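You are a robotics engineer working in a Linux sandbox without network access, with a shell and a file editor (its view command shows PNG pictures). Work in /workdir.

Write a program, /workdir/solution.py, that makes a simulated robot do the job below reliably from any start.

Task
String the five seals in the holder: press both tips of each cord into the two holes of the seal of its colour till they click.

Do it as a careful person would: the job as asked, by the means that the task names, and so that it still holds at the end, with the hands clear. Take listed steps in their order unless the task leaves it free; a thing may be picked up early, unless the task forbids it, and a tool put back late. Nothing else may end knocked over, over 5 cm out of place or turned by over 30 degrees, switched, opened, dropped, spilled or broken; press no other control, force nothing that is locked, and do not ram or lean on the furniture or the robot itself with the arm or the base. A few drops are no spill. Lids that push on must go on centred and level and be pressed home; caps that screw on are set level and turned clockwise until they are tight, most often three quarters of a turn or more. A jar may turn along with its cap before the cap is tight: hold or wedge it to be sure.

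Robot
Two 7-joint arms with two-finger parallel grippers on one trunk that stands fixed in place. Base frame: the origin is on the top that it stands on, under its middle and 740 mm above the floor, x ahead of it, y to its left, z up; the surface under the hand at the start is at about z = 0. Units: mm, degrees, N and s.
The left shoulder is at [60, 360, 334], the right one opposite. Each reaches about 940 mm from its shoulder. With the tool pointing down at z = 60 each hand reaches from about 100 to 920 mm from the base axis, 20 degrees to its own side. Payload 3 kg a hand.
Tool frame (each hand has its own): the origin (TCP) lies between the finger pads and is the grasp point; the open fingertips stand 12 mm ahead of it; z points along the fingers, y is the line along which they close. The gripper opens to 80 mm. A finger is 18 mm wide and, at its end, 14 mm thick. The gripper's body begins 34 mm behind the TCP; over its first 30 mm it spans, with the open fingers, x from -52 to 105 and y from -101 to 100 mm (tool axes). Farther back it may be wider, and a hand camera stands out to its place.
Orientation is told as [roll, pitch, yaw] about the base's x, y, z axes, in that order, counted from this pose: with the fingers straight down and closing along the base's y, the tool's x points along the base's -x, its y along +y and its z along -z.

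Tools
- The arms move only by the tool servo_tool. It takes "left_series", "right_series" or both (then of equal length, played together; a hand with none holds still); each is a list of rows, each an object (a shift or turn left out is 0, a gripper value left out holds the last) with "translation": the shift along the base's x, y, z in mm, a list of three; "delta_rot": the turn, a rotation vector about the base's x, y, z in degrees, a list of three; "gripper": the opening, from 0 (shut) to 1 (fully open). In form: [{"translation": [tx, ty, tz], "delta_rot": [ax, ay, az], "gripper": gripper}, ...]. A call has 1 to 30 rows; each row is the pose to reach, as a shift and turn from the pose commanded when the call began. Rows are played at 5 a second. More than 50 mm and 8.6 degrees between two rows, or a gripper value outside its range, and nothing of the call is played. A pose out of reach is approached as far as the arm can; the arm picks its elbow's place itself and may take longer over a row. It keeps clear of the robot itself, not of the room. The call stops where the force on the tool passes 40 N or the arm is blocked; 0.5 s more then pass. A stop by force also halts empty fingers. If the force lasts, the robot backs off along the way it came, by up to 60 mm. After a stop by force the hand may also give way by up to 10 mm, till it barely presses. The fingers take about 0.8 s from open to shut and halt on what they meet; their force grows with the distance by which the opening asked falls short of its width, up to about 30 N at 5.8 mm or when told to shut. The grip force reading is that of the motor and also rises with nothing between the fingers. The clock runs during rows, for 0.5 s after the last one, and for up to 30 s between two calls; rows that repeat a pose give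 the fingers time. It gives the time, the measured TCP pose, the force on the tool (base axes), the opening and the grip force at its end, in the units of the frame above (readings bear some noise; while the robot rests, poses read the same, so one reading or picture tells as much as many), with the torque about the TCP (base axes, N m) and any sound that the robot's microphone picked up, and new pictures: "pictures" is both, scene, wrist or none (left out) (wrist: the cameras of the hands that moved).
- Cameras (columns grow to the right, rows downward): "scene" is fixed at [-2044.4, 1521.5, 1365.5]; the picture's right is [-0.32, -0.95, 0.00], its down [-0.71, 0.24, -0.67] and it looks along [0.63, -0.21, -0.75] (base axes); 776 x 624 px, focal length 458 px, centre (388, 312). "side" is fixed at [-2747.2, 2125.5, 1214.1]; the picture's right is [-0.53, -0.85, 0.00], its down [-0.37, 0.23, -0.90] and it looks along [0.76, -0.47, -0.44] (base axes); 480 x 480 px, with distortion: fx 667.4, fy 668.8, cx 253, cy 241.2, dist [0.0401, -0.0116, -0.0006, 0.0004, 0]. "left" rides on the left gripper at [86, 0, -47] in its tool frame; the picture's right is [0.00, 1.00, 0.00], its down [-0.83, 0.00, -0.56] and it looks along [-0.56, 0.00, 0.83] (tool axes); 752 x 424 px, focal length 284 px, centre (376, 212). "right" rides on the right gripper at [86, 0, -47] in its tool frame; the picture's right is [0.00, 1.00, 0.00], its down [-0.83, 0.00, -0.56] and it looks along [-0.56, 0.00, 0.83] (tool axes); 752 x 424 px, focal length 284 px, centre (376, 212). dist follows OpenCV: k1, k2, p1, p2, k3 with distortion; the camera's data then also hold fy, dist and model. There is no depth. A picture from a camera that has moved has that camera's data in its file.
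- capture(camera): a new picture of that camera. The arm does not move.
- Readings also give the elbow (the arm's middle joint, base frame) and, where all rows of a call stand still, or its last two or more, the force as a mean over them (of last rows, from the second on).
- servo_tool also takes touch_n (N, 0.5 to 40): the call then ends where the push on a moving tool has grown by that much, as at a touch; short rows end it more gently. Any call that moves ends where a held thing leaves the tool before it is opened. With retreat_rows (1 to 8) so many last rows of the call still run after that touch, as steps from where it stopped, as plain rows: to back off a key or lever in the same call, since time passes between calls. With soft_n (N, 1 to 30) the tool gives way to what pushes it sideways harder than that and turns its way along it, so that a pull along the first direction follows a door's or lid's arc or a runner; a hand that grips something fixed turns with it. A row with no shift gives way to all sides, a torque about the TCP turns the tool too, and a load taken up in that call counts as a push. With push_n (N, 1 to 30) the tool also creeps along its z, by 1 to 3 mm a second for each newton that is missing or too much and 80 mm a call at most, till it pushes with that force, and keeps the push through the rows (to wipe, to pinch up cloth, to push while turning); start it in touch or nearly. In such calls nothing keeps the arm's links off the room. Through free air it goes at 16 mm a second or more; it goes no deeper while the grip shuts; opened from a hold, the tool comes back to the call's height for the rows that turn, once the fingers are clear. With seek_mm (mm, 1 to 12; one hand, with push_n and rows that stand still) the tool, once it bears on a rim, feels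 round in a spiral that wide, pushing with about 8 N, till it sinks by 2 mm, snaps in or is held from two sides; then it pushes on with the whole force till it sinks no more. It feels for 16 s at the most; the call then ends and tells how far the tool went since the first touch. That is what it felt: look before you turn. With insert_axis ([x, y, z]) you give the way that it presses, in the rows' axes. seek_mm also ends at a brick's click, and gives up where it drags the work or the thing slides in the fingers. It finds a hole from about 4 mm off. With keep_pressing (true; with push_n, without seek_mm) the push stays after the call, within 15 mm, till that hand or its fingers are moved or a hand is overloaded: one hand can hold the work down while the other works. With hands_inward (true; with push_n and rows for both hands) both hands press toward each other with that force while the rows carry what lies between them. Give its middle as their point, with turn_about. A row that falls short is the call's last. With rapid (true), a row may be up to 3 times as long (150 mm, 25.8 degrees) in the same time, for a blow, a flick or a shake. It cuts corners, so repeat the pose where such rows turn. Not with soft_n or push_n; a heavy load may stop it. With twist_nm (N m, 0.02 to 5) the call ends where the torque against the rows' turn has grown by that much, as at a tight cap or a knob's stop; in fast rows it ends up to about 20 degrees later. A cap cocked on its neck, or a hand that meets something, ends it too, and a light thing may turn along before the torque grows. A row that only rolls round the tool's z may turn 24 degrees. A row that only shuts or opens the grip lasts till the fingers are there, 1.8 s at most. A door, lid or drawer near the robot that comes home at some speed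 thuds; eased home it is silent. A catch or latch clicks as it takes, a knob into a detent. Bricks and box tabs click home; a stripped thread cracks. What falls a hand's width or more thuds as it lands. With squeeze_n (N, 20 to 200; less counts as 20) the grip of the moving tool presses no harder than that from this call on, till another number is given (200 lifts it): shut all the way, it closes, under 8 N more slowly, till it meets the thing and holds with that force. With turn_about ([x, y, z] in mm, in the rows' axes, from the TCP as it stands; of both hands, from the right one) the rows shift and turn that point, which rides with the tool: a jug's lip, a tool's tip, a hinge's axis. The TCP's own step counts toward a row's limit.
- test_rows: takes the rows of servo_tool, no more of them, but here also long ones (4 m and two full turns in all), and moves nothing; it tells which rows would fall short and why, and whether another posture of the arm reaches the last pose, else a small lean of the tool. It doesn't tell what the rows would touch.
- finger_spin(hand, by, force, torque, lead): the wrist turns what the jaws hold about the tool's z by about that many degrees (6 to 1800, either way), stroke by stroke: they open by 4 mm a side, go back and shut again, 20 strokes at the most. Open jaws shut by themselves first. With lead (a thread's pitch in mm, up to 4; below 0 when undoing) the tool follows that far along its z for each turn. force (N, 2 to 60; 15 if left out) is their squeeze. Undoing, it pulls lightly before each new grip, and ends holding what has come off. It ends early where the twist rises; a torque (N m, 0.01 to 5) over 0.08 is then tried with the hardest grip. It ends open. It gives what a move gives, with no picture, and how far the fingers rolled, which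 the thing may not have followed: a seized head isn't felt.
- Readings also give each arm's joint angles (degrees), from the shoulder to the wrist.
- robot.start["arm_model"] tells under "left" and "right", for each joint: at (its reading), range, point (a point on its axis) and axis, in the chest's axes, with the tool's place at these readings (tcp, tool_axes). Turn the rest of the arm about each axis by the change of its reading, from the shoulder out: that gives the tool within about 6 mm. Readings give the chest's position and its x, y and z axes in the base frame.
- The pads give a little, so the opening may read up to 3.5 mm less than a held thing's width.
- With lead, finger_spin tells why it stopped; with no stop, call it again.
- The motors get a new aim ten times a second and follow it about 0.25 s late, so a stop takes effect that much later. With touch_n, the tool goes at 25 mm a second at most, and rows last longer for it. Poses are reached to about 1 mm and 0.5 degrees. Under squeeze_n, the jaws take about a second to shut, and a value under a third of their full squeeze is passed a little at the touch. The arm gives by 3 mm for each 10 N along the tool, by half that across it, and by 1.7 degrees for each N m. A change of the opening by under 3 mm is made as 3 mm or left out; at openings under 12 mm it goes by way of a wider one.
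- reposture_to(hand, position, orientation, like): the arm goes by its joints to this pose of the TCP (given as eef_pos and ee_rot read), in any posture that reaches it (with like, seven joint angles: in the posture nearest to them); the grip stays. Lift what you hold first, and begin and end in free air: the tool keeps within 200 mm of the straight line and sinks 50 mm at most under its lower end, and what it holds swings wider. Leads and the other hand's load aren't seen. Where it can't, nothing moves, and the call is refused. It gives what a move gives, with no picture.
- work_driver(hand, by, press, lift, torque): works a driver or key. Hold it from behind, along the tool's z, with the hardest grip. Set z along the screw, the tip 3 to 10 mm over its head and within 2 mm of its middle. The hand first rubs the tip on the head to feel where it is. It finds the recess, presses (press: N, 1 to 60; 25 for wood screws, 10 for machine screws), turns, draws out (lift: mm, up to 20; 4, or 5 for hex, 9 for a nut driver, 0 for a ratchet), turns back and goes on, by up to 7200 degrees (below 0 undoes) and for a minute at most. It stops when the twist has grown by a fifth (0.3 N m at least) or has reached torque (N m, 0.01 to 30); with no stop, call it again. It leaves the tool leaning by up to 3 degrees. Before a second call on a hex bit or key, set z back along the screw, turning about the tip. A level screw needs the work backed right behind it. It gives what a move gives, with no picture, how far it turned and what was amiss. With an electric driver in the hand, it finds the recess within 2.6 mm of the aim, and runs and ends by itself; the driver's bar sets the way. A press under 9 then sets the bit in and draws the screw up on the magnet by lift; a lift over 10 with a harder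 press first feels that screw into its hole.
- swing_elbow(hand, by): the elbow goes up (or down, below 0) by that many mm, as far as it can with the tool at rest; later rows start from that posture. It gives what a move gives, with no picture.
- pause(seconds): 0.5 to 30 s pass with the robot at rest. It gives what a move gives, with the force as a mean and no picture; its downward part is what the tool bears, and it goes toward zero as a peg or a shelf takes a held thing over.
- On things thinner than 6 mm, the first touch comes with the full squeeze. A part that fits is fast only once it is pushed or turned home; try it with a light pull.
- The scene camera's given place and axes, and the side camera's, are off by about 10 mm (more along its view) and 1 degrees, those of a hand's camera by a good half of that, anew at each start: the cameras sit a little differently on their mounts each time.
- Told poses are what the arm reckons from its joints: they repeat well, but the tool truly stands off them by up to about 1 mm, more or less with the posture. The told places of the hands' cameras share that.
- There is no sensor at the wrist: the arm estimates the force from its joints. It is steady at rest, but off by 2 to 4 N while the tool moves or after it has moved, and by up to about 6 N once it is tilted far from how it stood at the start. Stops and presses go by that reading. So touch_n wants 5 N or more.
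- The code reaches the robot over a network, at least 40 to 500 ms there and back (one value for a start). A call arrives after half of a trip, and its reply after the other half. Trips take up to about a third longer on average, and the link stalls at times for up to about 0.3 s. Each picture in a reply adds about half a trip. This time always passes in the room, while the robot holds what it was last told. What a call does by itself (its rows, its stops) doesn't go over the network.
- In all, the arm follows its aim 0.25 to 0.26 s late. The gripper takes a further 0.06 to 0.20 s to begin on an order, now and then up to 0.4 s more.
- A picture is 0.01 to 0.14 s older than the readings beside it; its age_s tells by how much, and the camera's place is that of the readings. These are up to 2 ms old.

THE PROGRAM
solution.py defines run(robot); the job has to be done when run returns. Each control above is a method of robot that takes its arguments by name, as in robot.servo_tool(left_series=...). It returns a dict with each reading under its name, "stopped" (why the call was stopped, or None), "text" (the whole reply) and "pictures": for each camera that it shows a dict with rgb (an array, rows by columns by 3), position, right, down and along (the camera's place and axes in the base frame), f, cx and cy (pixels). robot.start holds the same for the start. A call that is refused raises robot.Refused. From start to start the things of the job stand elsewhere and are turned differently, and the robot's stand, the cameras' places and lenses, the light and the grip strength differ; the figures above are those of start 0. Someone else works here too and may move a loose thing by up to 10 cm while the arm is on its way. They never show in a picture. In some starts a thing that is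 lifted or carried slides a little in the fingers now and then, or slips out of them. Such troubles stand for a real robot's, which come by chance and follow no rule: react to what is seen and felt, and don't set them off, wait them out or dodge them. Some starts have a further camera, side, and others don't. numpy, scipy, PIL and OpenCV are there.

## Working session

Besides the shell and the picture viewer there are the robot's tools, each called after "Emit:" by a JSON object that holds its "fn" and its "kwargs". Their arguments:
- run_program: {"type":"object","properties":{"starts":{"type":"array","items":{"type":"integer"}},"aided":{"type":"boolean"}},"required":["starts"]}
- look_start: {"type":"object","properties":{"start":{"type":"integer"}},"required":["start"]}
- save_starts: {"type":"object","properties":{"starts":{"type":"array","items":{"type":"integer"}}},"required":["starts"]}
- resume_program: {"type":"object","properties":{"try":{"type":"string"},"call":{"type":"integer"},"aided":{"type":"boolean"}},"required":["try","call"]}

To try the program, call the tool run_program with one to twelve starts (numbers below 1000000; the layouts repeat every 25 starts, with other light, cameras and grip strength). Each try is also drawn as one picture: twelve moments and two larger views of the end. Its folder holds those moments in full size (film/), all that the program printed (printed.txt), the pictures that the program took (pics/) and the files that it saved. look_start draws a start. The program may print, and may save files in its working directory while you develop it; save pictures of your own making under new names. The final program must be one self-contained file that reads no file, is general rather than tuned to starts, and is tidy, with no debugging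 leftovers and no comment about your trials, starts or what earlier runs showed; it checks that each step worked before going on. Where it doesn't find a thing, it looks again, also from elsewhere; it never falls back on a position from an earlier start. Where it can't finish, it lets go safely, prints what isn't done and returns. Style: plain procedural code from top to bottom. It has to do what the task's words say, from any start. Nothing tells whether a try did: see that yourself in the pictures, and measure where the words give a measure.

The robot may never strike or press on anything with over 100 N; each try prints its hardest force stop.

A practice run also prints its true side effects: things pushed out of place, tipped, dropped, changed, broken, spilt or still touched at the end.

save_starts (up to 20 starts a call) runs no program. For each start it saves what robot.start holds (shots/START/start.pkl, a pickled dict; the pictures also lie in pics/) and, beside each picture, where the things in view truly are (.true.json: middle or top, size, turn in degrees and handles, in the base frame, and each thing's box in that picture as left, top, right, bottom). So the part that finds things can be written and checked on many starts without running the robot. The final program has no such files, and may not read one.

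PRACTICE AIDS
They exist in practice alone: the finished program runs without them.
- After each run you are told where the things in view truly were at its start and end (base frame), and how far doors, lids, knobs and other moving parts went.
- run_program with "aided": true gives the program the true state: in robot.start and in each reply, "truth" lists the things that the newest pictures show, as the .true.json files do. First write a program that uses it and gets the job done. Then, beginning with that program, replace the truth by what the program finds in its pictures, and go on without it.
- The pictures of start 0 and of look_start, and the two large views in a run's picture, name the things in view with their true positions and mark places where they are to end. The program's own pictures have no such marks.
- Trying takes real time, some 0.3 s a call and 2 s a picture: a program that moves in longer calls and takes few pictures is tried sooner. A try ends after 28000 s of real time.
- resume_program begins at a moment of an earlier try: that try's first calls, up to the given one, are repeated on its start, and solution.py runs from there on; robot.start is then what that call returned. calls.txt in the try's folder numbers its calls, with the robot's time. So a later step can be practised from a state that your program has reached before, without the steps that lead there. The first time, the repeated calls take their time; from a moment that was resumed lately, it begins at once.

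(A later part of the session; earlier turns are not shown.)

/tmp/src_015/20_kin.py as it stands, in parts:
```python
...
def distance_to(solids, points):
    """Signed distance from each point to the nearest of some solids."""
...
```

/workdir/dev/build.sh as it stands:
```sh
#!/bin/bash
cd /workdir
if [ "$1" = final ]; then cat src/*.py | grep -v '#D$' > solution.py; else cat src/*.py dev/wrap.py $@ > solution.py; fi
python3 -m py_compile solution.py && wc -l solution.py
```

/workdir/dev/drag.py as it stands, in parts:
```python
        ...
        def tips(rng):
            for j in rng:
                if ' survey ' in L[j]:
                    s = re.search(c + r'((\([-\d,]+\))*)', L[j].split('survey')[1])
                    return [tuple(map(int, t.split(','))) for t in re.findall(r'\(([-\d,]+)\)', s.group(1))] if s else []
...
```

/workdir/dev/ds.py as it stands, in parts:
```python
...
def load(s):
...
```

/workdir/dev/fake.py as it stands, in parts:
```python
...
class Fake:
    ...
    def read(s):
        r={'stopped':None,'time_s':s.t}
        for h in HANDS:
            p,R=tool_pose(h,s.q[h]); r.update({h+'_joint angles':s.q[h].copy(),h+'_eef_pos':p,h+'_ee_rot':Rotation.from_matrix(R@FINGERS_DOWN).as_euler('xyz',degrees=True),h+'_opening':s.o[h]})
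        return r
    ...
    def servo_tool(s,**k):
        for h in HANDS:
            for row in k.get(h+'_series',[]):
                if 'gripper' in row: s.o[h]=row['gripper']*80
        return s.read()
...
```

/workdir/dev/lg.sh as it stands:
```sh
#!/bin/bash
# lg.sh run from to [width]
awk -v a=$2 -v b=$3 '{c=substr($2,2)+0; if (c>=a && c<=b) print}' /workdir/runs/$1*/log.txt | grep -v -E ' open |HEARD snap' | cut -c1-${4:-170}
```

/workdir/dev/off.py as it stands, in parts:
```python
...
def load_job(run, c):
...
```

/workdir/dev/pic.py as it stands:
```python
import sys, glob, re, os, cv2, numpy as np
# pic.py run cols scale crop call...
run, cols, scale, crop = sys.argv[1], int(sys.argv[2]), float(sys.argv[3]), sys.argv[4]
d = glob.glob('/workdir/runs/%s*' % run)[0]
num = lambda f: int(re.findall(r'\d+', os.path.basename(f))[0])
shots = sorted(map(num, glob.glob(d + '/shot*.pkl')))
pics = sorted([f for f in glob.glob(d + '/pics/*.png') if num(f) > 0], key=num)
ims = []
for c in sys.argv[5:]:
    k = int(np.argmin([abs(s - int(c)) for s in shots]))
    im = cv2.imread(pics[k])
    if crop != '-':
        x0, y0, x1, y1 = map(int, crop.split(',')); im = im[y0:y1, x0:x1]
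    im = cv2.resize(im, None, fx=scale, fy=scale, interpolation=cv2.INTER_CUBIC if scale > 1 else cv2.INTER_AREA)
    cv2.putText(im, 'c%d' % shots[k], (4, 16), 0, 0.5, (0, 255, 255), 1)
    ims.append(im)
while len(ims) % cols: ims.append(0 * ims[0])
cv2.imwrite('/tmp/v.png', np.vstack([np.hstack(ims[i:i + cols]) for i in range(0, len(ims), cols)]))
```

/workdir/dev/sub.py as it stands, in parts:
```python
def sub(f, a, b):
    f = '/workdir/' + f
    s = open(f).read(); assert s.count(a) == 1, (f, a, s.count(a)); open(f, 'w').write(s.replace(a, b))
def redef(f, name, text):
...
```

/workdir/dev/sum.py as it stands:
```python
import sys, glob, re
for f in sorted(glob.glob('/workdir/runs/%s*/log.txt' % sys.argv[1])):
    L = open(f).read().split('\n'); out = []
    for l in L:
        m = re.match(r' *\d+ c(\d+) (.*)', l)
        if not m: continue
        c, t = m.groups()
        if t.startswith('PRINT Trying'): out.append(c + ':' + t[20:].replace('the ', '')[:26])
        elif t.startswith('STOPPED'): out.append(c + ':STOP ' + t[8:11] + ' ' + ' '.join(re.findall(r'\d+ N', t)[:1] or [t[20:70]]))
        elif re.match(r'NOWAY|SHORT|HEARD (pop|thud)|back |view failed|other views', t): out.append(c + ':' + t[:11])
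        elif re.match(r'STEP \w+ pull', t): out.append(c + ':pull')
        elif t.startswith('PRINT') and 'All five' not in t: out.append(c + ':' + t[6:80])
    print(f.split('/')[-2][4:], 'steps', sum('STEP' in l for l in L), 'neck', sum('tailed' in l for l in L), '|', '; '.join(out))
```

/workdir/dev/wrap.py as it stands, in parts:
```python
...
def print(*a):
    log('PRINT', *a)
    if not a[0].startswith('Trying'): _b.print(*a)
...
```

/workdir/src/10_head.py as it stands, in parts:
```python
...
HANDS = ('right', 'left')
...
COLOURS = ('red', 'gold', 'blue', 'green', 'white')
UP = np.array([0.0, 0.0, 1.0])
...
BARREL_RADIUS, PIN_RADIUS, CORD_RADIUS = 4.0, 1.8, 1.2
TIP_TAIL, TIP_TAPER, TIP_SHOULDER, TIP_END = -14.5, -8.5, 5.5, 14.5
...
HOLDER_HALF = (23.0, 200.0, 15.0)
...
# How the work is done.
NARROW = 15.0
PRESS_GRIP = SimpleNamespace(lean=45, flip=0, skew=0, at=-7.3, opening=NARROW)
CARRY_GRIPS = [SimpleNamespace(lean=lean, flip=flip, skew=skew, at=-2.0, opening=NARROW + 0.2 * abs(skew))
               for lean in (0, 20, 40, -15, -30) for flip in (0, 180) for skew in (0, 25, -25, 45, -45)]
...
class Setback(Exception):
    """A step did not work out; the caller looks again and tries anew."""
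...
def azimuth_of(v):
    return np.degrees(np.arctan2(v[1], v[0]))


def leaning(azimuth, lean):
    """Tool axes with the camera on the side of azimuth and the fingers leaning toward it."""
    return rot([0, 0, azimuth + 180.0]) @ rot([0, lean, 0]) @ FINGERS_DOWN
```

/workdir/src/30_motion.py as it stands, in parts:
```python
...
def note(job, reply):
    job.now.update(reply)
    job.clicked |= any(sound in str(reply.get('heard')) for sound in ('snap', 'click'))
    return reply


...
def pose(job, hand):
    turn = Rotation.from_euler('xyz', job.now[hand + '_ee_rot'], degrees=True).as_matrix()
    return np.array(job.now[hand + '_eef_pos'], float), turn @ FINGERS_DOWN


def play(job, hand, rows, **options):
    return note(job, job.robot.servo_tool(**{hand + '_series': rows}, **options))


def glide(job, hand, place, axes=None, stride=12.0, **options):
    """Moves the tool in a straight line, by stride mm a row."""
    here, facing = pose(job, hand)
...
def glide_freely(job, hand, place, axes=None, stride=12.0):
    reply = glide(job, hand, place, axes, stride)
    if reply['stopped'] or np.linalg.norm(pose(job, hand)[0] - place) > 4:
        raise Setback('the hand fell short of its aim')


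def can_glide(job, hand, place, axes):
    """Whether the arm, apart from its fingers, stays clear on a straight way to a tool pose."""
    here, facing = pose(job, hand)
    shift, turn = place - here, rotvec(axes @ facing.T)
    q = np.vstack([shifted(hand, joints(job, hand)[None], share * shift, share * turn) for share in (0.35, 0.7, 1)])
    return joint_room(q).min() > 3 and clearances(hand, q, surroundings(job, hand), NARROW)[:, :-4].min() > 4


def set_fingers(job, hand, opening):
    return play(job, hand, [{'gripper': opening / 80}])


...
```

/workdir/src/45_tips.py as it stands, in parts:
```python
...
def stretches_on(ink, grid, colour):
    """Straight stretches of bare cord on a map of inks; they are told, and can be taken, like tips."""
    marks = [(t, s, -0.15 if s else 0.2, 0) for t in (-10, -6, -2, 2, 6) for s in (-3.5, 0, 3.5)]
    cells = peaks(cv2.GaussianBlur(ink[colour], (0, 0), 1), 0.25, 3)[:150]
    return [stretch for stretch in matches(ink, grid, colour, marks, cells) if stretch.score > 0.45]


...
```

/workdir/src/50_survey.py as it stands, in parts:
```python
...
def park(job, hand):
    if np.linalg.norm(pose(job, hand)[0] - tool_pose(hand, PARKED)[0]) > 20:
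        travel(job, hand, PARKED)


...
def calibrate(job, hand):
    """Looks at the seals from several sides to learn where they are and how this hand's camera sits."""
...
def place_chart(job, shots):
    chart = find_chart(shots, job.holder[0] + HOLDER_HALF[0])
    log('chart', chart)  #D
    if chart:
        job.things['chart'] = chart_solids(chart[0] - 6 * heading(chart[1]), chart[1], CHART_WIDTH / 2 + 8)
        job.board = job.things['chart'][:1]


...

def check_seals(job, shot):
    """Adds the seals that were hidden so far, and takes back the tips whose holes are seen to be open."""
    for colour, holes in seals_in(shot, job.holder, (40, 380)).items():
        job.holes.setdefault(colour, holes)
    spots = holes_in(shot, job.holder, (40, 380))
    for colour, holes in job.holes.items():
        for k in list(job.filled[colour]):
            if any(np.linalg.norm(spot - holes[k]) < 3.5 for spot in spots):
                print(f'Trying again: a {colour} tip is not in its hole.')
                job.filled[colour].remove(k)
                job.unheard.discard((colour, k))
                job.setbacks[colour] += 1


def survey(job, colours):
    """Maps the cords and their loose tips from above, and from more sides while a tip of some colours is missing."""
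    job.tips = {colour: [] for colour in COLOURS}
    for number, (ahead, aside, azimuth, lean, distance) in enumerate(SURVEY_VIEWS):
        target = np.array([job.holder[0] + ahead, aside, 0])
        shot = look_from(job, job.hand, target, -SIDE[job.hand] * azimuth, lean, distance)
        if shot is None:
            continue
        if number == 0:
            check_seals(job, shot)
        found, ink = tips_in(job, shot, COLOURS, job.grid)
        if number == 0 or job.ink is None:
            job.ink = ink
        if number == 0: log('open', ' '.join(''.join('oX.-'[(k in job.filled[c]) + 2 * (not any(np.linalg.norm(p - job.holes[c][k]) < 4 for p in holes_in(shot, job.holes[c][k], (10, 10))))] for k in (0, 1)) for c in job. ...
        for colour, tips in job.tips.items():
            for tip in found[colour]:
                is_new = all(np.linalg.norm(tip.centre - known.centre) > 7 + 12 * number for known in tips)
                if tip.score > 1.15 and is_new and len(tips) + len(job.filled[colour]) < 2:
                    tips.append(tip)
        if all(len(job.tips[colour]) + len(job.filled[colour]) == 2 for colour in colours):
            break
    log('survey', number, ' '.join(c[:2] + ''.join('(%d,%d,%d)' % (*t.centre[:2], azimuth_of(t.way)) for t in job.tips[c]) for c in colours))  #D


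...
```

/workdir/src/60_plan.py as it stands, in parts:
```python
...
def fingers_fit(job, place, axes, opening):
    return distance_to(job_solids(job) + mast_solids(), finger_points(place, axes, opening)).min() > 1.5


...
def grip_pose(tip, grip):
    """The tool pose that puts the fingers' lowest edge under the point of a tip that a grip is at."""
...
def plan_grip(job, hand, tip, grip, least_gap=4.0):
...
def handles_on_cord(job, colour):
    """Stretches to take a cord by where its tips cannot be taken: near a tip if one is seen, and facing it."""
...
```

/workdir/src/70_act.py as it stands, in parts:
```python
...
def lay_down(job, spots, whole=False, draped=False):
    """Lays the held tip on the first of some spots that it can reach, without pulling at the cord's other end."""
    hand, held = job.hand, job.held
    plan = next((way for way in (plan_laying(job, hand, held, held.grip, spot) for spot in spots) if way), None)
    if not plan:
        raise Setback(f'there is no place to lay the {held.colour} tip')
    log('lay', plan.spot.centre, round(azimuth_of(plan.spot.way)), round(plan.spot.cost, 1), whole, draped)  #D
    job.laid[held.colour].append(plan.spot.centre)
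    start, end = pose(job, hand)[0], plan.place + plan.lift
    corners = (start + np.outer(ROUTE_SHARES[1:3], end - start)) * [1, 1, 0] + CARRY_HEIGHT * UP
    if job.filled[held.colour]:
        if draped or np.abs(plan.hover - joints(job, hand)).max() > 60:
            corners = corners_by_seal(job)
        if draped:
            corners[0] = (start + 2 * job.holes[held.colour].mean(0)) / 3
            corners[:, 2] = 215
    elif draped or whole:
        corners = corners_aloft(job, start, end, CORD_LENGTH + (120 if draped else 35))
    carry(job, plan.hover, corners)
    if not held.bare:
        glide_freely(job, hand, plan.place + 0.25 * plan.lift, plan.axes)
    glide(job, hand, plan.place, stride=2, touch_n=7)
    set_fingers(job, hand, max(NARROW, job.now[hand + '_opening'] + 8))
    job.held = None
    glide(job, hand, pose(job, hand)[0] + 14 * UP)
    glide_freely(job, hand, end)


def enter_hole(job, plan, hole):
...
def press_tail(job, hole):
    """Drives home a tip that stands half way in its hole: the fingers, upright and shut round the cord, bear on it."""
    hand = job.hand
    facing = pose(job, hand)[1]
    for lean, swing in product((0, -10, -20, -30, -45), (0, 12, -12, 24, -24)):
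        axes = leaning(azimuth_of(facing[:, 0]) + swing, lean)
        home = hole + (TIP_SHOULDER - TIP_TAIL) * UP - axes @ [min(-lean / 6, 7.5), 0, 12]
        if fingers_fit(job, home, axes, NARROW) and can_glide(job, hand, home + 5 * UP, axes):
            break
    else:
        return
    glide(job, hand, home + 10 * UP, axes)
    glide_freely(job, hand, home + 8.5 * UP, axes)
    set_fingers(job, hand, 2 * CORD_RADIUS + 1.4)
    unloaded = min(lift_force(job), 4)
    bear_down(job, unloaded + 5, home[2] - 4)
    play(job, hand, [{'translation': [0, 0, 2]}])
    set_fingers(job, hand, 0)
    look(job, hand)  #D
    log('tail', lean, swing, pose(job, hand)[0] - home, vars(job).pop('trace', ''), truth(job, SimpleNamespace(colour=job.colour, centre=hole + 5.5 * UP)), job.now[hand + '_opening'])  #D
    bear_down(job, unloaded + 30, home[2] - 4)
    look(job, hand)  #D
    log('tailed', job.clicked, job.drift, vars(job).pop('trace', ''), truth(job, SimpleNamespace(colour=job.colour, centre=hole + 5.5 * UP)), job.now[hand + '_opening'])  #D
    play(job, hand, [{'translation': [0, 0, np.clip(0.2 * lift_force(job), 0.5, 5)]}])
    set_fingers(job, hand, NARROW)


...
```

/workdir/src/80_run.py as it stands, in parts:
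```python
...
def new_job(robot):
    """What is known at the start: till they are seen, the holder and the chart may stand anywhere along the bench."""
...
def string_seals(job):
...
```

```bash
cd /workdir && dev/lg.sh 017_start102 1110 1200 260; python3 - <<'E'
import pickle,glob,re
fs=sorted(glob.glob('/workdir/runs/017_start102/shot*.pkl'),key=lambda f:int(re.findall(r'shot(\d+)',f)[0]))
for f in fs[-6:]:
    s=pickle.load(open(f,'rb'))
    print(f[-12:],[(t['name'][5:],t['centre'],t.get('tilt')) for t in s['truth'] if t['name'].startswith('blue')])
E
python3 dev/pic.py 017_start102 2 1.5 150,80,600,380 1115 1130 1139 1150
```

```text
1499 c1111 above 0 0 [269.6 -59.2  53.8] T-me [ 1.4 -0.8  0.7] yaw 14.0 tilt 1 [[271.0, -70.0, 31.0]]
1505 c1118 probe 1  3.6:0 2.6:2 1.9:4 1.3:7 0.4:10 -0.2:12
1506 c1119 pushed False d[-0.2  0.3] f[ 4. -1.] 
1520 c1131 tail 0 0 [ 0.6 -0.4  4.7]  10.3:-2 9.1:-1 9.0:1 8.7:6 T-me [1.4 0.2 4.7] yaw 14.0 tilt 1 0.8
1527 c1139 tailed True d[-0.4  0.3] f[ 1. -0.]  8.6:4 8.6:7 8.2:12 7.6:14 6.3:14 4.5:15 T-me [1.4 0.2 0.7] yaw 14.0 tilt 2 0.8
1542 c1147 survey 0 
1546 c1148 PRINT All five seals are strung.
shot1105.pkl [('cord', [241.0, -55.0, 107.0], None), ('cord tip', [271.0, -80.0, 60.0], 1), ('cord tip', [272.0, -60.0, 121.0], 0), ('seal', [271.0, -70.0, 31.0], 0)]
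shot1108.pkl [('cord', [241.0, -52.0, 86.0], None), ('cord tip', [271.0, -80.0, 60.0], 1), ('cord tip', [272.0, -60.0, 94.0], 0), ('seal', [271.0, -70.0, 31.0], 0)]
shot1111.pkl [('cord', [241.0, -53.0, 71.0], None), ('cord tip', [271.0, -80.0, 60.0], 1), ('cord tip', [271.0, -60.0, 72.0], 1), ('seal', [271.0, -70.0, 31.0], 0)]
shot1131.pkl [('cord', [238.0, -80.0, 79.0], None), ('cord tip', [271.0, -80.0, 63.0], 0), ('cord tip', [271.0, -59.0, 64.0], 1), ('seal', [271.0, -70.0, 31.0], 0)]
shot1139.pkl [('cord', [238.0, -80.0, 75.0], None), ('cord tip', [271.0, -80.0, 63.0], 0), ('cord tip', [271.0, -59.0, 60.0], 2), ('seal', [271.0, -70.0, 31.0], 0)]
shot1147.pkl [('cord', [235.0, -69.0, 69.0], None), ('cord tip', [271.0, -81.0, 63.0], 0), ('cord tip', [271.0, -60.0, 60.0], 0)]
```

View /tmp/v.png

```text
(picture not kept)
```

```bash
cd /workdir && cat > /tmp/a.py <<'E'
exec(open('/workdir/dev/off.py').read())
job = load_job('017_start108', 1040)
for t in handles_on_cord(job, 'green'):
    out = []
    for g in CARRY_GRIPS:
        place, axes = grip_pose(t, g)
        if fingers_fit(job, place, axes, g.opening):
            out.append((g.lean, g.flip, g.skew, [bool(plan_grip(job, h, t, g)) for h in HANDS]))
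    print(t.centre, round(azimuth_of(t.way)), len(out), [o[:3] for o in out if any(o[3])])
for t in stretches_on(job.ink, job.grid, 'green'): print(t.centre, round(azimuth_of(t.way)), round(t.score, 2))
E
python3 /tmp/a.py
```

```text
[323.9 -21.1   4. ] 80 0 []
[286.9   0.7   4. ] 20 0 []
[324. -21.   4.] 80 0 []
[292.1   1.1   4. ] 10 0 []
[321.1 -31.4   4. ] 70 0 []
[322.6  -3.4   4. ] 110 0 []
[325.1 -15.9   4. ] 80 0 []
[301.   2.   4.] 0 0 []
[309.8 -52.8   4. ] 50 4 []
[305. -59.   4.] 50 0 []
[314.5 -63.7   4. ] 40 4 []
[286.9   0.7   4. ] 20 0.64
[292.1   1.1   4. ] 10 0.61
[323.9 -21.1   4. ] -100 0.6
[305. -59.   4.] -130 0.59
[324. -21.   4.] -100 0.59
[309.8 -52.8   4. ] 50 0.57
[321.1 -31.4   4. ] 70 0.55
[325.1 -15.9   4. ] 80 0.55
[301.   2.   4.] 0 0.51
[314.5 -63.7   4. ] 40 0.48
[322.6  -3.4   4. ] 110 0.46
```

```bash
cd /workdir && cat > /tmp/e.py <<'E'
exec(open('/workdir/dev/sub.py').read())
sub('src/50_survey.py', '''                if tip.score > 1.15 and is_new and len(tips) + len(job.filled[colour]) < 2:
                    tips.append(tip)
''', '''                if tip.score > 1.15 and is_new and len(tips) + len(job.filled[colour]) < 2:
                    tips.append(onto_holder(job, tip))
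''')
sub('src/50_survey.py', '''def check_seals(job, shot):''', '''def onto_holder(job, tip):
    """Moves a tip up along its line of sight where the holder hides the bench."""
    raised = tip.centre + (tip.eye - tip.centre) * 2 * HOLDER_HALF[2] / (tip.eye[2] - tip.centre[2])
    if distance_to(job.things['holder'], raised) < BARREL_RADIUS + 2:
        tip.centre = raised
    return tip


def check_seals(job, shot):''')
sub('src/10_head.py', "NARROW = 15.0\n", "NARROW, WIDE = 15.0, 40.0\n")
sub('src/70_act.py', '''    glide(job, hand, pose(job, hand)[0] + 14 * UP)
    glide_freely(job, hand, end)
''', '''    glide(job, hand, pose(job, hand)[0] + 14 * UP)
    set_fingers(job, hand, WIDE)
    glide_freely(job, hand, end)
''')
sub('src/70_act.py', '''    for lean, swing in product((0, -10, -20, -30, -45), (0, 12, -12, 24, -24)):
        axes = leaning(azimuth_of(facing[:, 0]) + swing, lean)
        home = hole + (TIP_SHOULDER - TIP_TAIL) * UP - axes @ [min(-lean / 6, 7.5), 0, 12]
        if fingers_fit(job, home, axes, NARROW) and can_glide(job, hand, home + 5 * UP, axes):
            break
    else:
        return
    glide(job, hand, home + 10 * UP, axes)
    glide_freely(job, hand, home + 8.5 * UP, axes)
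''', '''    for swing, lean in product((0, 12, -12), (0, -10, -20, -30, -45)):
        axes = leaning(azimuth_of(facing[:, 0]) + swing, lean)
        home = hole + (TIP_SHOULDER - TIP_TAIL) * UP - axes @ [min(-lean / 6, 7.5), 0, 12]
        if fingers_fit(job, home, axes, NARROW) and can_glide(job, hand, home + 5 * UP, axes):
            glide(job, hand, home + 10 * UP, axes)
            glide(job, hand, home + 8.5 * UP, axes)
            if np.linalg.norm(pose(job, hand)[0] - home - 8.5 * UP) < 1.8:
                break
    else:
        return
''')
E
grep -h " tail " runs/017*/log.txt | awk '{print $4,$5}' | sort | uniq -c
```

```text
      2 -10 0
      1 -10 12
      5 -20 0
      9 0 -12
     19 0 0
     10 0 12
```

```bash
cd /workdir && sed -i 's/    for swing, lean in product((0, 12, -12), (0, -10, -20, -30, -45)):/    for lean, swing in product((0, -10, -20, -30, -45), (0, 12, -12)):/' /tmp/e.py && cat >> /tmp/e.py <<'E'
sub('src/30_motion.py', '''def play(job, hand, rows, **options):
    return note(job, job.robot.servo_tool(**{hand + '_series': rows}, **options))
''', '''def play(job, hand, rows, **options):
    try:
        return note(job, job.robot.servo_tool(**{hand + '_series': rows}, **options))
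    except job.robot.Refused as refusal:
        raise Setback('a move was refused') from refusal
''')
redef('src/80_run.py', 'run', '''
def clear_hands(job):
    for hand in HANDS:
        try:
            set_fingers(job, hand, WIDE)
            park(job, hand)
        except Setback as setback:
            print(f'The {hand} arm stays where it is: {setback}.')


def report(job):
    undone = [f'{2 - len(job.filled[colour])} {colour} tip(s) not in the seal' for colour in COLOURS if len(job.filled[colour]) < 2]
    undone += [f'a {colour} tip is in its hole but did not click' for colour, _ in job.unheard]
    print('Not done: ' + '; '.join(undone) + '.' if undone else 'All five seals are strung.')


def run(robot):
    job = new_job(robot)
    try:
        for hand in reversed(HANDS):
            shots = calibrate(job, hand)
        place_chart(job, shots[::2])
        string_seals(job)
    except Setback as setback:
        print(f'Giving up: {setback}.')
    clear_hands(job)
    report(job)
''')
E
python3 /tmp/e.py && dev/build.sh
```

```text
1678 solution.py
```

Emit:
{"fn": "run_program", "kwargs": {"starts": [200,204,205,206,207,209,211,212,214,215,216,222], "aided": true}}

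```text
start 200: the program ran to its end; ended at 1282 s after 1023 calls; force stops 0; side effects: none; picture: runs/019_start200/film.png
truly, at the start (base frame, mm): seal chart middle [434.0, -86.0, 89.0], turned -72.0 degrees; box of seals middle [516.0, 600.0, 50.0], turned -85.0 degrees; green seal middle [271.0, -50.0, 31.0], turned -90.0 degrees; white seal middle [271.0, -130.0, 31.0], turned -90.0 degrees; blue seal middle [271.0, 30.0, 31.0], turned -90.0 degrees; gold seal middle [271.0, 110.0, 31.0], turned -90.0 degrees
truly, at the end (base frame, mm): red cord middle [236.0, 199.0, 67.0]; red cord tip middle [271.0, 179.0, 61.0], turned 51.0 degrees; red cord tip middle [270.0, 200.0, 60.0], turned -25.0 degrees; gold cord middle [242.0, 129.0, 58.0]; gold cord tip middle [271.0, 121.0, 61.0], turned -65.0 degrees; gold cord tip middle [271.0, 100.0, 60.0], turned -54.0 degrees; blue cord middle [246.0, 30.0, 53.0]; blue cord tip middle [270.0, 41.0, 60.0], turned 62.0 degrees; blue cord tip middle [270.0, 20.0, 61.0], turned -81.0 degrees; green cord middle [246.0, -47.0, 57.0]; green cord tip middle [271.0, -36.0, 60.0], turned 56.0 degrees; green cord tip middle [270.0, -59.0, 67.0], turned 90.0 degrees; white cord middle [246.0, -88.0, 33.0]; white cord tip middle [271.0, -120.0, 60.0], turned -17.0 degrees; white cord tip middle [252.0, -129.0, 36.0], turned -5.0 degrees; green cord cone middle [556.0, -470.0, 84.0], turned -90.0 degrees
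Giving up: no loose tip can be taken.
Not done: 1 white tip(s) not in the seal.

start 204: the program ran to its end; ended at 1369 s after 1007 calls; force stops 1, the hardest at 40 N; side effects: none; picture: runs/019_start204/film.png
truly, at the start (base frame, mm): blue cord middle [79.0, -180.0, 2.0]; green cord cone middle [556.0, -520.0, 84.0], turned -90.0 degrees; seal chart middle [532.0, 30.0, 89.0], turned -95.0 degrees; white cord cone middle [506.0, -640.0, 84.0], turned -90.0 degrees; white seal middle [271.0, -180.0, 31.0], turned -90.0 degrees; gold seal middle [271.0, 60.0, 31.0], turned -90.0 degrees; blue seal middle [271.0, -20.0, 31.0], turned -90.0 degrees
truly, at the end (base frame, mm): red cord middle [257.0, 167.0, 57.0]; red cord tip middle [271.0, 150.0, 60.0], turned 117.0 degrees; red cord tip middle [270.0, 129.0, 60.0], turned -101.0 degrees; gold cord middle [286.0, 96.0, 65.0]; gold cord tip middle [271.0, 71.0, 60.0], turned 118.0 degrees; gold cord tip middle [271.0, 50.0, 61.0], turned 26.0 degrees; blue cord middle [271.0, -36.0, 66.0]; blue cord tip middle [271.0, -9.0, 60.0], turned 146.0 degrees; blue cord tip middle [271.0, -30.0, 60.0], turned -170.0 degrees; green cord middle [283.0, -66.0, 68.0]; green cord tip middle [271.0, -89.0, 60.0], turned -73.0 degrees; green cord tip middle [271.0, -110.0, 60.0], turned 151.0 degrees; white cord middle [276.0, -141.0, 67.0]; white cord tip middle [271.0, -190.0, 60.0], turned -99.0 degrees; white cord tip middle [271.0, -169.0, 60.0], turned 170.0 degrees; green cord cone middle [556.0, -520.0, 84.0], turned -90.0 degrees
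All five seals are strung.

start 205: the program ran to its end; ended at 1262 s after 937 calls; force stops 0; side effects: none; picture: runs/019_start205/film.png
truly, at the start (base frame, mm): box of seals middle [516.0, 600.0, 50.0], turned -85.0 degrees; seal chart middle [463.0, 23.0, 89.0], turned -117.0 degrees; white seal middle [271.0, -130.0, 31.0], turned -90.0 degrees; green cord cone middle [556.0, -470.0, 84.0], turned -90.0 degrees; gold seal middle [271.0, 110.0, 31.0], turned -90.0 degrees
truly, at the end (base frame, mm): red cord middle [258.0, 214.0, 60.0]; red cord tip middle [271.0, 200.0, 60.0], turned 162.0 degrees; red cord tip middle [271.0, 179.0, 60.0], turned -153.0 degrees; gold cord middle [251.0, 130.0, 62.0]; blue cord middle [243.0, 42.0, 56.0]; blue cord tip middle [271.0, 41.0, 60.0], turned -118.0 degrees; blue cord tip middle [271.0, 20.0, 60.0], turned 66.0 degrees; green cord middle [287.0, -21.0, 66.0]; green cord tip middle [271.0, -39.0, 60.0], turned 19.0 degrees; green cord tip middle [271.0, -60.0, 60.0], turned 154.0 degrees; white cord middle [235.0, -131.0, 63.0]; white cord tip middle [271.0, -120.0, 60.0], turned 108.0 degrees; white cord tip middle [271.0, -141.0, 60.0], turned -116.0 degrees; green cord cone middle [556.0, -470.0, 84.0], turned -90.0 degrees; white cord cone middle [506.0, -590.0, 84.0], turned -90.0 degrees; box of seals middle [516.0, 600.0, 50.0], turned -85.0 degrees
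All five seals are strung.

start 206: the program ran to its end; ended at 1062 s after 853 calls; force stops 1, the hardest at 40 N; side effects: none; picture: runs/019_start206/film.png
truly, at the start (base frame, mm): seal chart middle [442.0, 71.0, 89.0], turned -98.0 degrees; green cord cone middle [556.0, -520.0, 84.0], turned -90.0 degrees; white cord cone middle [506.0, -640.0, 84.0], turned -90.0 degrees; red seal middle [271.0, 140.0, 31.0], turned -90.0 degrees; blue seal middle [271.0, -20.0, 31.0], turned -90.0 degrees; white seal middle [271.0, -180.0, 31.0], turned -90.0 degrees; green seal middle [271.0, -100.0, 31.0], turned -90.0 degrees
truly, at the end (base frame, mm): red cord middle [256.0, 169.0, 61.0]; red cord tip middle [271.0, 151.0, 60.0], turned 17.0 degrees; red cord tip middle [271.0, 130.0, 60.0], turned -117.0 degrees; gold cord middle [244.0, 78.0, 63.0]; gold cord tip middle [271.0, 49.0, 60.0], turned -20.0 degrees; blue cord middle [268.0, 11.0, 67.0]; blue cord tip middle [271.0, -10.0, 60.0], turned 113.0 degrees; green cord middle [268.0, -64.0, 68.0]; green cord tip middle [271.0, -110.0, 61.0], turned -161.0 degrees; green cord tip middle [271.0, -90.0, 60.0], turned 170.0 degrees; white cord middle [245.0, -203.0, 61.0]; white cord tip middle [271.0, -190.0, 60.0], turned -64.0 degrees; white cord tip middle [271.0, -169.0, 60.0], turned 168.0 degrees; green cord cone middle [556.0, -520.0, 84.0], turned -90.0 degrees; box of seals middle [516.0, 550.0, 50.0], turned -85.0 degrees; white cord cone middle [506.0, -640.0, 84.0], turned -90.0 degrees
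All five seals are strung.

start 207: the program ran to its end; ended at 1405 s after 1093 calls; force stops 0; side effects: none; picture: runs/019_start207/film.png
truly, at the start (base frame, mm): red cord middle [135.0, -199.0, 2.0]; gold cord middle [59.0, 133.0, 2.0]; blue cord middle [47.0, -195.0, 2.0]; green cord middle [138.0, 62.0, 2.0]; white cord middle [124.0, -95.0, 2.0]; green cord cone middle [556.0, -570.0, 84.0], turned -90.0 degrees; white cord cone middle [506.0, -690.0, 84.0], turned -90.0 degrees; seal chart middle [406.0, 22.0, 89.0], turned -83.0 degrees; white seal middle [271.0, -230.0, 31.0], turned -90.0 degrees; gold seal middle [271.0, 10.0, 31.0], turned -90.0 degrees; blue seal middle [271.0, -70.0, 31.0], turned -90.0 degrees; red seal middle [271.0, 90.0, 31.0], turned -90.0 degrees; green seal middle [271.0, -150.0, 31.0], turned -90.0 degrees
truly, at the end (base frame, mm): red cord middle [285.0, 57.0, 65.0]; red cord tip middle [272.0, 79.0, 60.0], turned -25.0 degrees; red cord tip middle [272.0, 99.0, 61.0], turned 34.0 degrees; gold cord middle [257.0, -8.0, 48.0]; gold cord tip middle [271.0, 20.0, 60.0], turned 66.0 degrees; gold cord tip middle [271.0, -1.0, 60.0], turned -26.0 degrees; blue cord middle [244.0, -91.0, 65.0]; blue cord tip middle [271.0, -80.0, 60.0], turned 19.0 degrees; blue cord tip middle [271.0, -59.0, 60.0], turned 81.0 degrees; green cord middle [263.0, -111.0, 67.0]; green cord tip middle [271.0, -160.0, 60.0], turned -146.0 degrees; green cord tip middle [271.0, -139.0, 60.0], turned -105.0 degrees; white cord middle [253.0, -256.0, 62.0]; white cord tip middle [271.0, -219.0, 61.0], turned -132.0 degrees; white cord tip middle [272.0, -240.0, 60.0], turned 27.0 degrees; green cord cone middle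 [556.0, -570.0, 84.0], turned -90.0 degrees
All five seals are strung.

start 209: the program ran to its end; ended at 1238 s after 975 calls; force stops 0; side effects: none; picture: runs/019_start209/film.png
truly, at the start (base frame, mm): seal chart middle [489.0, -19.0, 89.0], turned -86.0 degrees; box of seals middle [516.0, 600.0, 50.0], turned -85.0 degrees; white seal middle [271.0, -130.0, 31.0], turned -90.0 degrees; green seal middle [271.0, -50.0, 31.0], turned -90.0 degrees; blue seal middle [271.0, 30.0, 31.0], turned -90.0 degrees; green cord cone middle [556.0, -470.0, 84.0], turned -90.0 degrees; gold seal middle [271.0, 110.0, 31.0], turned -90.0 degrees
truly, at the end (base frame, mm): red cord middle [237.0, 204.0, 65.0]; red cord tip middle [272.0, 201.0, 61.0], turned -118.0 degrees; red cord tip middle [271.0, 180.0, 60.0], turned 152.0 degrees; gold cord middle [254.0, 140.0, 65.0]; gold cord tip middle [271.0, 99.0, 60.0], turned 73.0 degrees; blue cord middle [259.0, 62.0, 68.0]; green cord middle [248.0, -24.0, 60.0]; green cord tip middle [271.0, -39.0, 60.0], turned -76.0 degrees; green cord tip middle [271.0, -60.0, 60.0], turned -163.0 degrees; white cord middle [247.0, -111.0, 61.0]; white cord tip middle [271.0, -119.0, 60.0], turned 16.0 degrees; white cord tip middle [271.0, -140.0, 60.0], turned -77.0 degrees; green cord cone middle [556.0, -470.0, 84.0], turned -90.0 degrees; white cord cone middle [506.0, -590.0, 84.0], turned -90.0 degrees; box of seals middle [516.0, 600.0, 50.0], turned -85.0 degrees
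All five seals are strung.

start 211: the program ran to its end; ended at 1240 s after 865 calls; force stops 0; side effects: none; picture: runs/019_start211/film.png
truly, at the start (base frame, mm): red cord middle [108.0, -34.0, 2.0]; red cord tip middle [179.0, -41.0, 4.0], turned -112.0 degrees; red cord tip middle [165.0, -77.0, 4.0], turned -112.0 degrees; gold cord middle [66.0, 203.0, 2.0]; gold cord tip middle [135.0, 221.0, 4.0], turned -91.0 degrees; gold cord tip middle [134.0, 182.0, 4.0], turned -91.0 degrees; blue cord middle [57.0, -138.0, 2.0]; blue cord tip middle [127.0, -127.0, 4.0], turned -96.0 degrees; blue cord tip middle [123.0, -165.0, 4.0], turned -96.0 degrees; green cord middle [80.0, 124.0, 2.0]; green cord tip middle [151.0, 122.0, 4.0], turned -107.0 degrees; green cord tip middle [140.0, 85.0, 4.0], turned -107.0 degrees; white cord middle [106.0, 53.0, 2.0]; white cord tip middle [177.0, 42.0, 4.0], turned -114.0 degrees; white cord tip middle [161.0, 7.0, 4.0], turned -114.0 degrees; seal chart middle [443.0, 32.0, 89.0], turned -76.0 degrees
truly, at the end (base frame, mm): red cord middle [253.0, 221.0, 61.0]; red cord tip middle [271.0, 201.0, 61.0], turned -111.0 degrees; red cord tip middle [272.0, 180.0, 60.0], turned 160.0 degrees; gold cord middle [289.0, 125.0, 62.0]; gold cord tip middle [271.0, 100.0, 60.0], turned -26.0 degrees; blue cord middle [240.0, 45.0, 55.0]; blue cord tip middle [271.0, 41.0, 60.0], turned -141.0 degrees; blue cord tip middle [271.0, 20.0, 60.0], turned 174.0 degrees; green cord middle [235.0, -42.0, 67.0]; green cord tip middle [271.0, -60.0, 60.0], turned 28.0 degrees; green cord tip middle [271.0, -39.0, 60.0], turned 31.0 degrees; white cord middle [240.0, -119.0, 62.0]; white cord tip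 middle [271.0, -119.0, 60.0], turned 18.0 degrees; white cord tip middle [271.0, -140.0, 60.0], turned -163.0 degrees; green cord cone middle [556.0, -470.0, 84.0], turned -90.0 degrees; white cord cone middle [506.0, -590.0, 84.0], turned -90.0 degrees
All five seals are strung.

start 212: the program ran to its end; ended at 1150 s after 903 calls; force stops 0; side effects: none; picture: runs/019_start212/film.png
truly, at the start (base frame, mm): seal chart middle [479.0, 90.0, 89.0], turned -95.0 degrees; red seal middle [271.0, 190.0, 31.0], turned -90.0 degrees; white seal middle [271.0, -130.0, 31.0], turned -90.0 degrees; green seal middle [271.0, -50.0, 31.0], turned -90.0 degrees; blue seal middle [271.0, 30.0, 31.0], turned -90.0 degrees; box of seals middle [516.0, 600.0, 50.0], turned -85.0 degrees; gold seal middle [271.0, 110.0, 31.0], turned -90.0 degrees
truly, at the end (base frame, mm): red cord middle [255.0, 169.0, 49.0]; red cord tip middle [271.0, 179.0, 60.0], turned 72.0 degrees; red cord tip middle [271.0, 200.0, 60.0], turned -153.0 degrees; gold cord middle [259.0, 142.0, 71.0]; gold cord tip middle [272.0, 120.0, 60.0], turned 73.0 degrees; gold cord tip middle [271.0, 100.0, 60.0], turned 171.0 degrees; blue cord middle [240.0, 21.0, 48.0]; blue cord tip middle [271.0, 19.0, 60.0], turned 62.0 degrees; blue cord tip middle [271.0, 40.0, 60.0], turned -28.0 degrees; green cord middle [237.0, -58.0, 63.0]; green cord tip middle [271.0, -39.0, 60.0], turned -80.0 degrees; green cord tip middle [271.0, -60.0, 60.0], turned -80.0 degrees; white cord middle [254.0, -98.0, 65.0]; white cord tip middle [271.0, -141.0, 60.0], turned 63.0 degrees; white cord tip middle [271.0, -120.0, 60.0], turned 62.0 degrees; green cord cone middle [556.0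, -470.0, 84.0], turned -90.0 degrees
All five seals are strung.

start 214: the program ran to its end; ended at 1758 s after 1162 calls; force stops 0; side effects: none; picture: runs/019_start214/film.png
truly, at the start (base frame, mm): red cord middle [113.0, -181.0, 2.0]; red cord tip middle [178.0, -152.0, 4.0], turned -82.0 degrees; red cord tip middle [184.0, -191.0, 4.0], turned -82.0 degrees; gold cord middle [131.0, 181.0, 2.0]; gold cord tip middle [200.0, 163.0, 4.0], turned -121.0 degrees; gold cord tip middle [180.0, 130.0, 4.0], turned -121.0 degrees; blue cord middle [43.0, -219.0, 2.0]; blue cord tip middle [111.0, -192.0, 4.0], turned -87.0 degrees; blue cord tip middle [111.0, -234.0, 4.0], turned -87.0 degrees; green cord middle [120.0, 31.0, 2.0]; green cord tip middle [189.0, 12.0, 4.0], turned -90.0 degrees; white cord middle [122.0, -66.0, 2.0]; white cord tip middle [188.0, -40.0, 4.0], turned -84.0 degrees; white cord tip middle [192.0, -79.0, 4.0], turned -84.0 degrees; green cord cone middle [556.0, -570.0, 84.0], turned -90.0 degrees; seal chart middle [537.0, -70.0, 89.0], turned -92.0 degrees
truly, at the end (base frame, mm): red cord middle [273.0, 59.0, 67.0]; red cord tip middle [271.0, 83.0, 61.0], turned 69.0 degrees; red cord tip middle [271.0, 104.0, 61.0], turned -17.0 degrees; gold cord middle [267.0, 44.0, 80.0]; gold cord tip middle [271.0, 21.0, 60.0], turned -61.0 degrees; gold cord tip middle [271.0, 0.0, 60.0], turned 25.0 degrees; blue cord middle [234.0, -75.0, 62.0]; blue cord tip middle [271.0, -59.0, 60.0], turned -124.0 degrees; blue cord tip middle [271.0, -80.0, 60.0], turned -157.0 degrees; green cord middle [251.0, -178.0, 61.0]; green cord tip middle [271.0, -139.0, 60.0], turned -75.0 degrees; green cord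 tip middle [271.0, -160.0, 60.0], turned 19.0 degrees; white cord middle [266.0, -236.0, 63.0]; white cord tip middle [271.0, -220.0, 60.0], turned 162.0 degrees; white cord tip middle [271.0, -241.0, 60.0], turned 72.0 degrees; green cord cone middle [556.0, -570.0, 84.0], turned -90.0 degrees
All five seals are strung.

start 215: the program ran to its end; ended at 1265 s after 838 calls; force stops 0; side effects: none; picture: runs/019_start215/film.png
truly, at the start (base frame, mm): red cord middle [107.0, -4.0, 2.0]; red cord tip middle [175.0, -23.0, 4.0], turned -122.0 degrees; red cord tip middle [155.0, -56.0, 4.0], turned -122.0 degrees; gold cord middle [111.0, 179.0, 2.0]; gold cord tip middle [175.0, 210.0, 4.0], turned -80.0 degrees; gold cord tip middle [182.0, 172.0, 4.0], turned -80.0 degrees; blue cord middle [55.0, -139.0, 2.0]; blue cord tip middle [125.0, -123.0, 4.0], turned -93.0 degrees; blue cord tip middle [123.0, -162.0, 4.0], turned -93.0 degrees; green cord middle [131.0, 118.0, 2.0]; green cord tip middle [198.0, 139.0, 4.0], turned -87.0 degrees; green cord tip middle [201.0, 94.0, 4.0], turned -86.0 degrees; white cord middle [96.0, 91.0, 2.0]; white cord tip middle [151.0, 70.0, 4.0], turned -117.0 degrees; white cord tip middle [147.0, 29.0, 4.0], turned -125.0 degrees; seal chart middle [471.0, 5.0, 89.0], turned -107.0 degrees
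truly, at the end (base frame, mm): red cord middle [244.0, 209.0, 57.0]; red cord tip middle [271.0, 200.0, 60.0], turned 152.0 degrees; red cord tip middle [271.0, 179.0, 60.0], turned -118.0 degrees; gold cord middle [306.0, 111.0, 65.0]; gold cord tip middle [271.0, 120.0, 60.0], turned -107.0 degrees; blue cord middle [248.0, 56.0, 64.0]; blue cord tip middle [271.0, 19.0, 60.0], turned 116.0 degrees; blue cord tip middle [271.0, 40.0, 60.0], turned 79.0 degrees; green cord middle [283.0, -18.0, 60.0]; green cord tip middle [271.0, -61.0, 60.0], turned -28.0 degrees; green cord tip middle [271.0, -40.0, 60.0], turned 150.0 degrees; white cord middle [248.0, -102.0, 64.0]; white cord tip middle [271.0, -141.0, 60.0], turned -64.0 degrees; white cord tip middle [271.0, -120.0, 60.0], turned 118.0 degrees; green cord cone middle [556.0, -470.0, 84.0], turned -90.0 degrees; white cord cone middle [506.0, -590.0, 84.0], turned -90.0 degrees
All five seals are strung.

start 216: the program ran to its end; ended at 1854 s after 1293 calls; force stops 0; side effects: none; picture: runs/019_start216/film.png
truly, at the start (base frame, mm): green cord cone middle [556.0, -570.0, 84.0], turned -90.0 degrees; seal chart middle [483.0, -58.0, 89.0], turned -111.0 degrees; white cord cone middle [506.0, -690.0, 84.0], turned -90.0 degrees; white seal middle [271.0, -230.0, 31.0], turned -90.0 degrees
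truly, at the end (base frame, mm): red cord middle [250.0, 117.0, 55.0]; red cord tip middle [271.0, 100.0, 60.0], turned 153.0 degrees; red cord tip middle [271.0, 80.0, 60.0], turned -162.0 degrees; gold cord middle [299.0, 26.0, 61.0]; gold cord tip middle [271.0, 20.0, 60.0], turned 28.0 degrees; gold cord tip middle [271.0, -1.0, 60.0], turned 118.0 degrees; blue cord middle [266.0, -105.0, 69.0]; blue cord tip middle [271.0, -60.0, 60.0], turned -171.0 degrees; blue cord tip middle [271.0, -81.0, 61.0], turned 100.0 degrees; green cord middle [279.0, -116.0, 58.0]; green cord tip middle [271.0, -140.0, 60.0], turned -72.0 degrees; green cord tip middle [271.0, -161.0, 60.0], turned 16.0 degrees; white cord middle [235.0, -244.0, 66.0]; white cord tip middle [271.0, -220.0, 66.0], turned -110.0 degrees; white cord tip middle [272.0, -240.0, 60.0], turned -153.0 degrees; green cord cone middle [556.0, -570.0, 84.0], turned -90.0 degrees
Giving up: no loose tip can be taken.
Not done: 1 white tip(s) not in the seal.

start 222: the program ran to its end; ended at 1398 s after 945 calls; force stops 0; side effects: none; picture: runs/019_start222/film.png
truly, at the start (base frame, mm): red cord middle [87.0, -72.0, 2.0]; red cord tip middle [134.0, -18.0, 4.0], turned -55.0 degrees; red cord tip middle [156.0, -50.0, 4.0], turned -55.0 degrees; gold cord middle [62.0, 173.0, 2.0]; gold cord tip middle [116.0, 214.0, 4.0], turned -64.0 degrees; gold cord tip middle [135.0, 180.0, 4.0], turned -62.0 degrees; blue cord middle [53.0, -134.0, 2.0]; blue cord tip middle [118.0, -105.0, 4.0], turned -86.0 degrees; blue cord tip middle [123.0, -146.0, 4.0], turned -87.0 degrees; green cord middle [115.0, 152.0, 3.0]; green cord tip middle [182.0, 161.0, 4.0], turned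 -94.0 degrees; green cord tip middle [182.0, 119.0, 4.0], turned -94.0 degrees; white cord middle [137.0, 31.0, 2.0]; white cord tip middle [200.0, 65.0, 4.0], turned -77.0 degrees; white cord tip middle [209.0, 27.0, 4.0], turned -77.0 degrees; seal chart middle [429.0, 34.0, 89.0], turned -104.0 degrees
truly, at the end (base frame, mm): red cord middle [239.0, 191.0, 61.0]; red cord tip middle [271.0, 179.0, 60.0], turned -117.0 degrees; red cord tip middle [271.0, 200.0, 60.0], turned -28.0 degrees; gold cord middle [239.0, 115.0, 62.0]; gold cord tip middle [271.0, 120.0, 60.0], turned 13.0 degrees; gold cord tip middle [271.0, 99.0, 60.0], turned -163.0 degrees; blue cord middle [237.0, 26.0, 59.0]; blue cord tip middle [271.0, 19.0, 60.0], turned 115.0 degrees; blue cord tip middle [271.0, 40.0, 60.0], turned -65.0 degrees; green cord middle [262.0, -56.0, 63.0]; green cord tip middle [271.0, -40.0, 60.0], turned -33.0 degrees; green cord tip middle [271.0, -60.0, 60.0], turned -123.0 degrees; white cord middle [238.0, -135.0, 63.0]; white cord tip middle [271.0, -119.0, 60.0], turned 108.0 degrees; white cord tip middle [271.0, -140.0, 60.0], turned -79.0 degrees; green cord cone middle [556.0, -470.0, 84.0], turned -90.0 degrees
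All five seals are strung.
```

```bash
cd /workdir; python3 dev/sum.py 019; cat > dev/seat.py <<'E'
import pickle,glob,re,sys
# changes of seated tips and seals over a run
for d in sorted(glob.glob('/workdir/runs/%s*' % sys.argv[1])):
    fs=sorted(glob.glob(d+'/shot*.pkl'),key=lambda f:int(re.findall(r'shot(\d+)',f)[0]))
    st={}; out=[]
    for f in fs:
        s=pickle.load(open(f,'rb')); c=re.findall(r'shot(\d+)',f)[0]
        for t in s['truth']:
            if t['name'].endswith(' seal'):
                v=(round(t['centre'][2]),t.get('tilt')); o=st.get(t['name'],(31,0))
                if abs(v[0]-o[0])>=2 or abs(v[1]-o[1])>=3:
                    out.append('%s:%s z%d t%d'%(c,t['name'][:2],*v)); st[t['name']]=v
    print(d[-8:],'; '.join(out))
E
python3 dev/seat.py 019
```

```text
start200 steps 25 neck 3 | 999:a white tip is not in its ; 999:pull; 999:other views; 1005:white tip cannot be taken ; 1018:Giving up: no loose tip can be taken.; 1021:Not done: 1 white tip(s) not in the seal.
start204 steps 27 neck 1 | 81:SHORT row 8; 450:other views; 486:STOP ser 40 N
start205 steps 26 neck 0 | 132:back 40 35
start206 steps 21 neck 1 | 313:STOP ser 40 N
start207 steps 24 neck 1 | 228:back 0 45; 361:back 0 90; 415:back 20 75; 749:back 20 75; 903:back 40 62; 927:SHORT row 5; 993:hand fell short of its aim; 1084:SHORT row 3; 1084:back 40 62
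start209 steps 27 neck 0 | 68:other views; 102:other views; 110:gold tip is not where it w; 126:other views
start211 steps 23 neck 0 | 67:other views; 80:something lies under finge; 121:other views
start212 steps 23 neck 0 | 569:arm finds no way to its ne; 817:other views
start214 steps 28 neck 1 | 291:red tip did not find its h; 602:arm finds no way to its ne; 776:NOWAY right; 776:arm finds no way to its ne; 919:white tip cannot be taken ; 1143:SHORT row 2
start215 steps 22 neck 0 | 403:SHORT row 7
start216 steps 35 neck 1 | 722:SHORT row 1; 725:SHORT row 1; 730:SHORT row 1; 731:SHORT row 2; 731:back 40 62; 736:a white tip is not in its ; 771:other views; 790:SHORT row 8; 920:SHORT row 7; 920:back 20 75; 1074:a white tip is not in its ; 1074:pull; 1083:other views; 1088:white cord does not lie wh; 1102:pull; 1110:other views; 1118:white cord does not lie wh; 1132:pull; 1141:other views; 1149:white cord does not lie wh; 1163:pull; 1171:other views; 1179:white cord does not lie wh; 1193:pull; 1201:other views; 1209:white cord does not lie wh; 1223:pull; 1232:other views; 1240:white cord does not lie wh; 1254:pull; 1262:other views; 1271:white cord does not lie wh; 1285:Giving up: no loose tip can be taken.; 1288:Not done: 1 white tip(s) not in the seal.
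start222 steps 25 neck 0 | 292:arm finds no way to its ne
start200 979:wh z31 t3; 991:wh z31 t0
start204 
start205 
start206 
start207 
start209 
start211 
start212 
start214 
start215 
start216 
start222 
```

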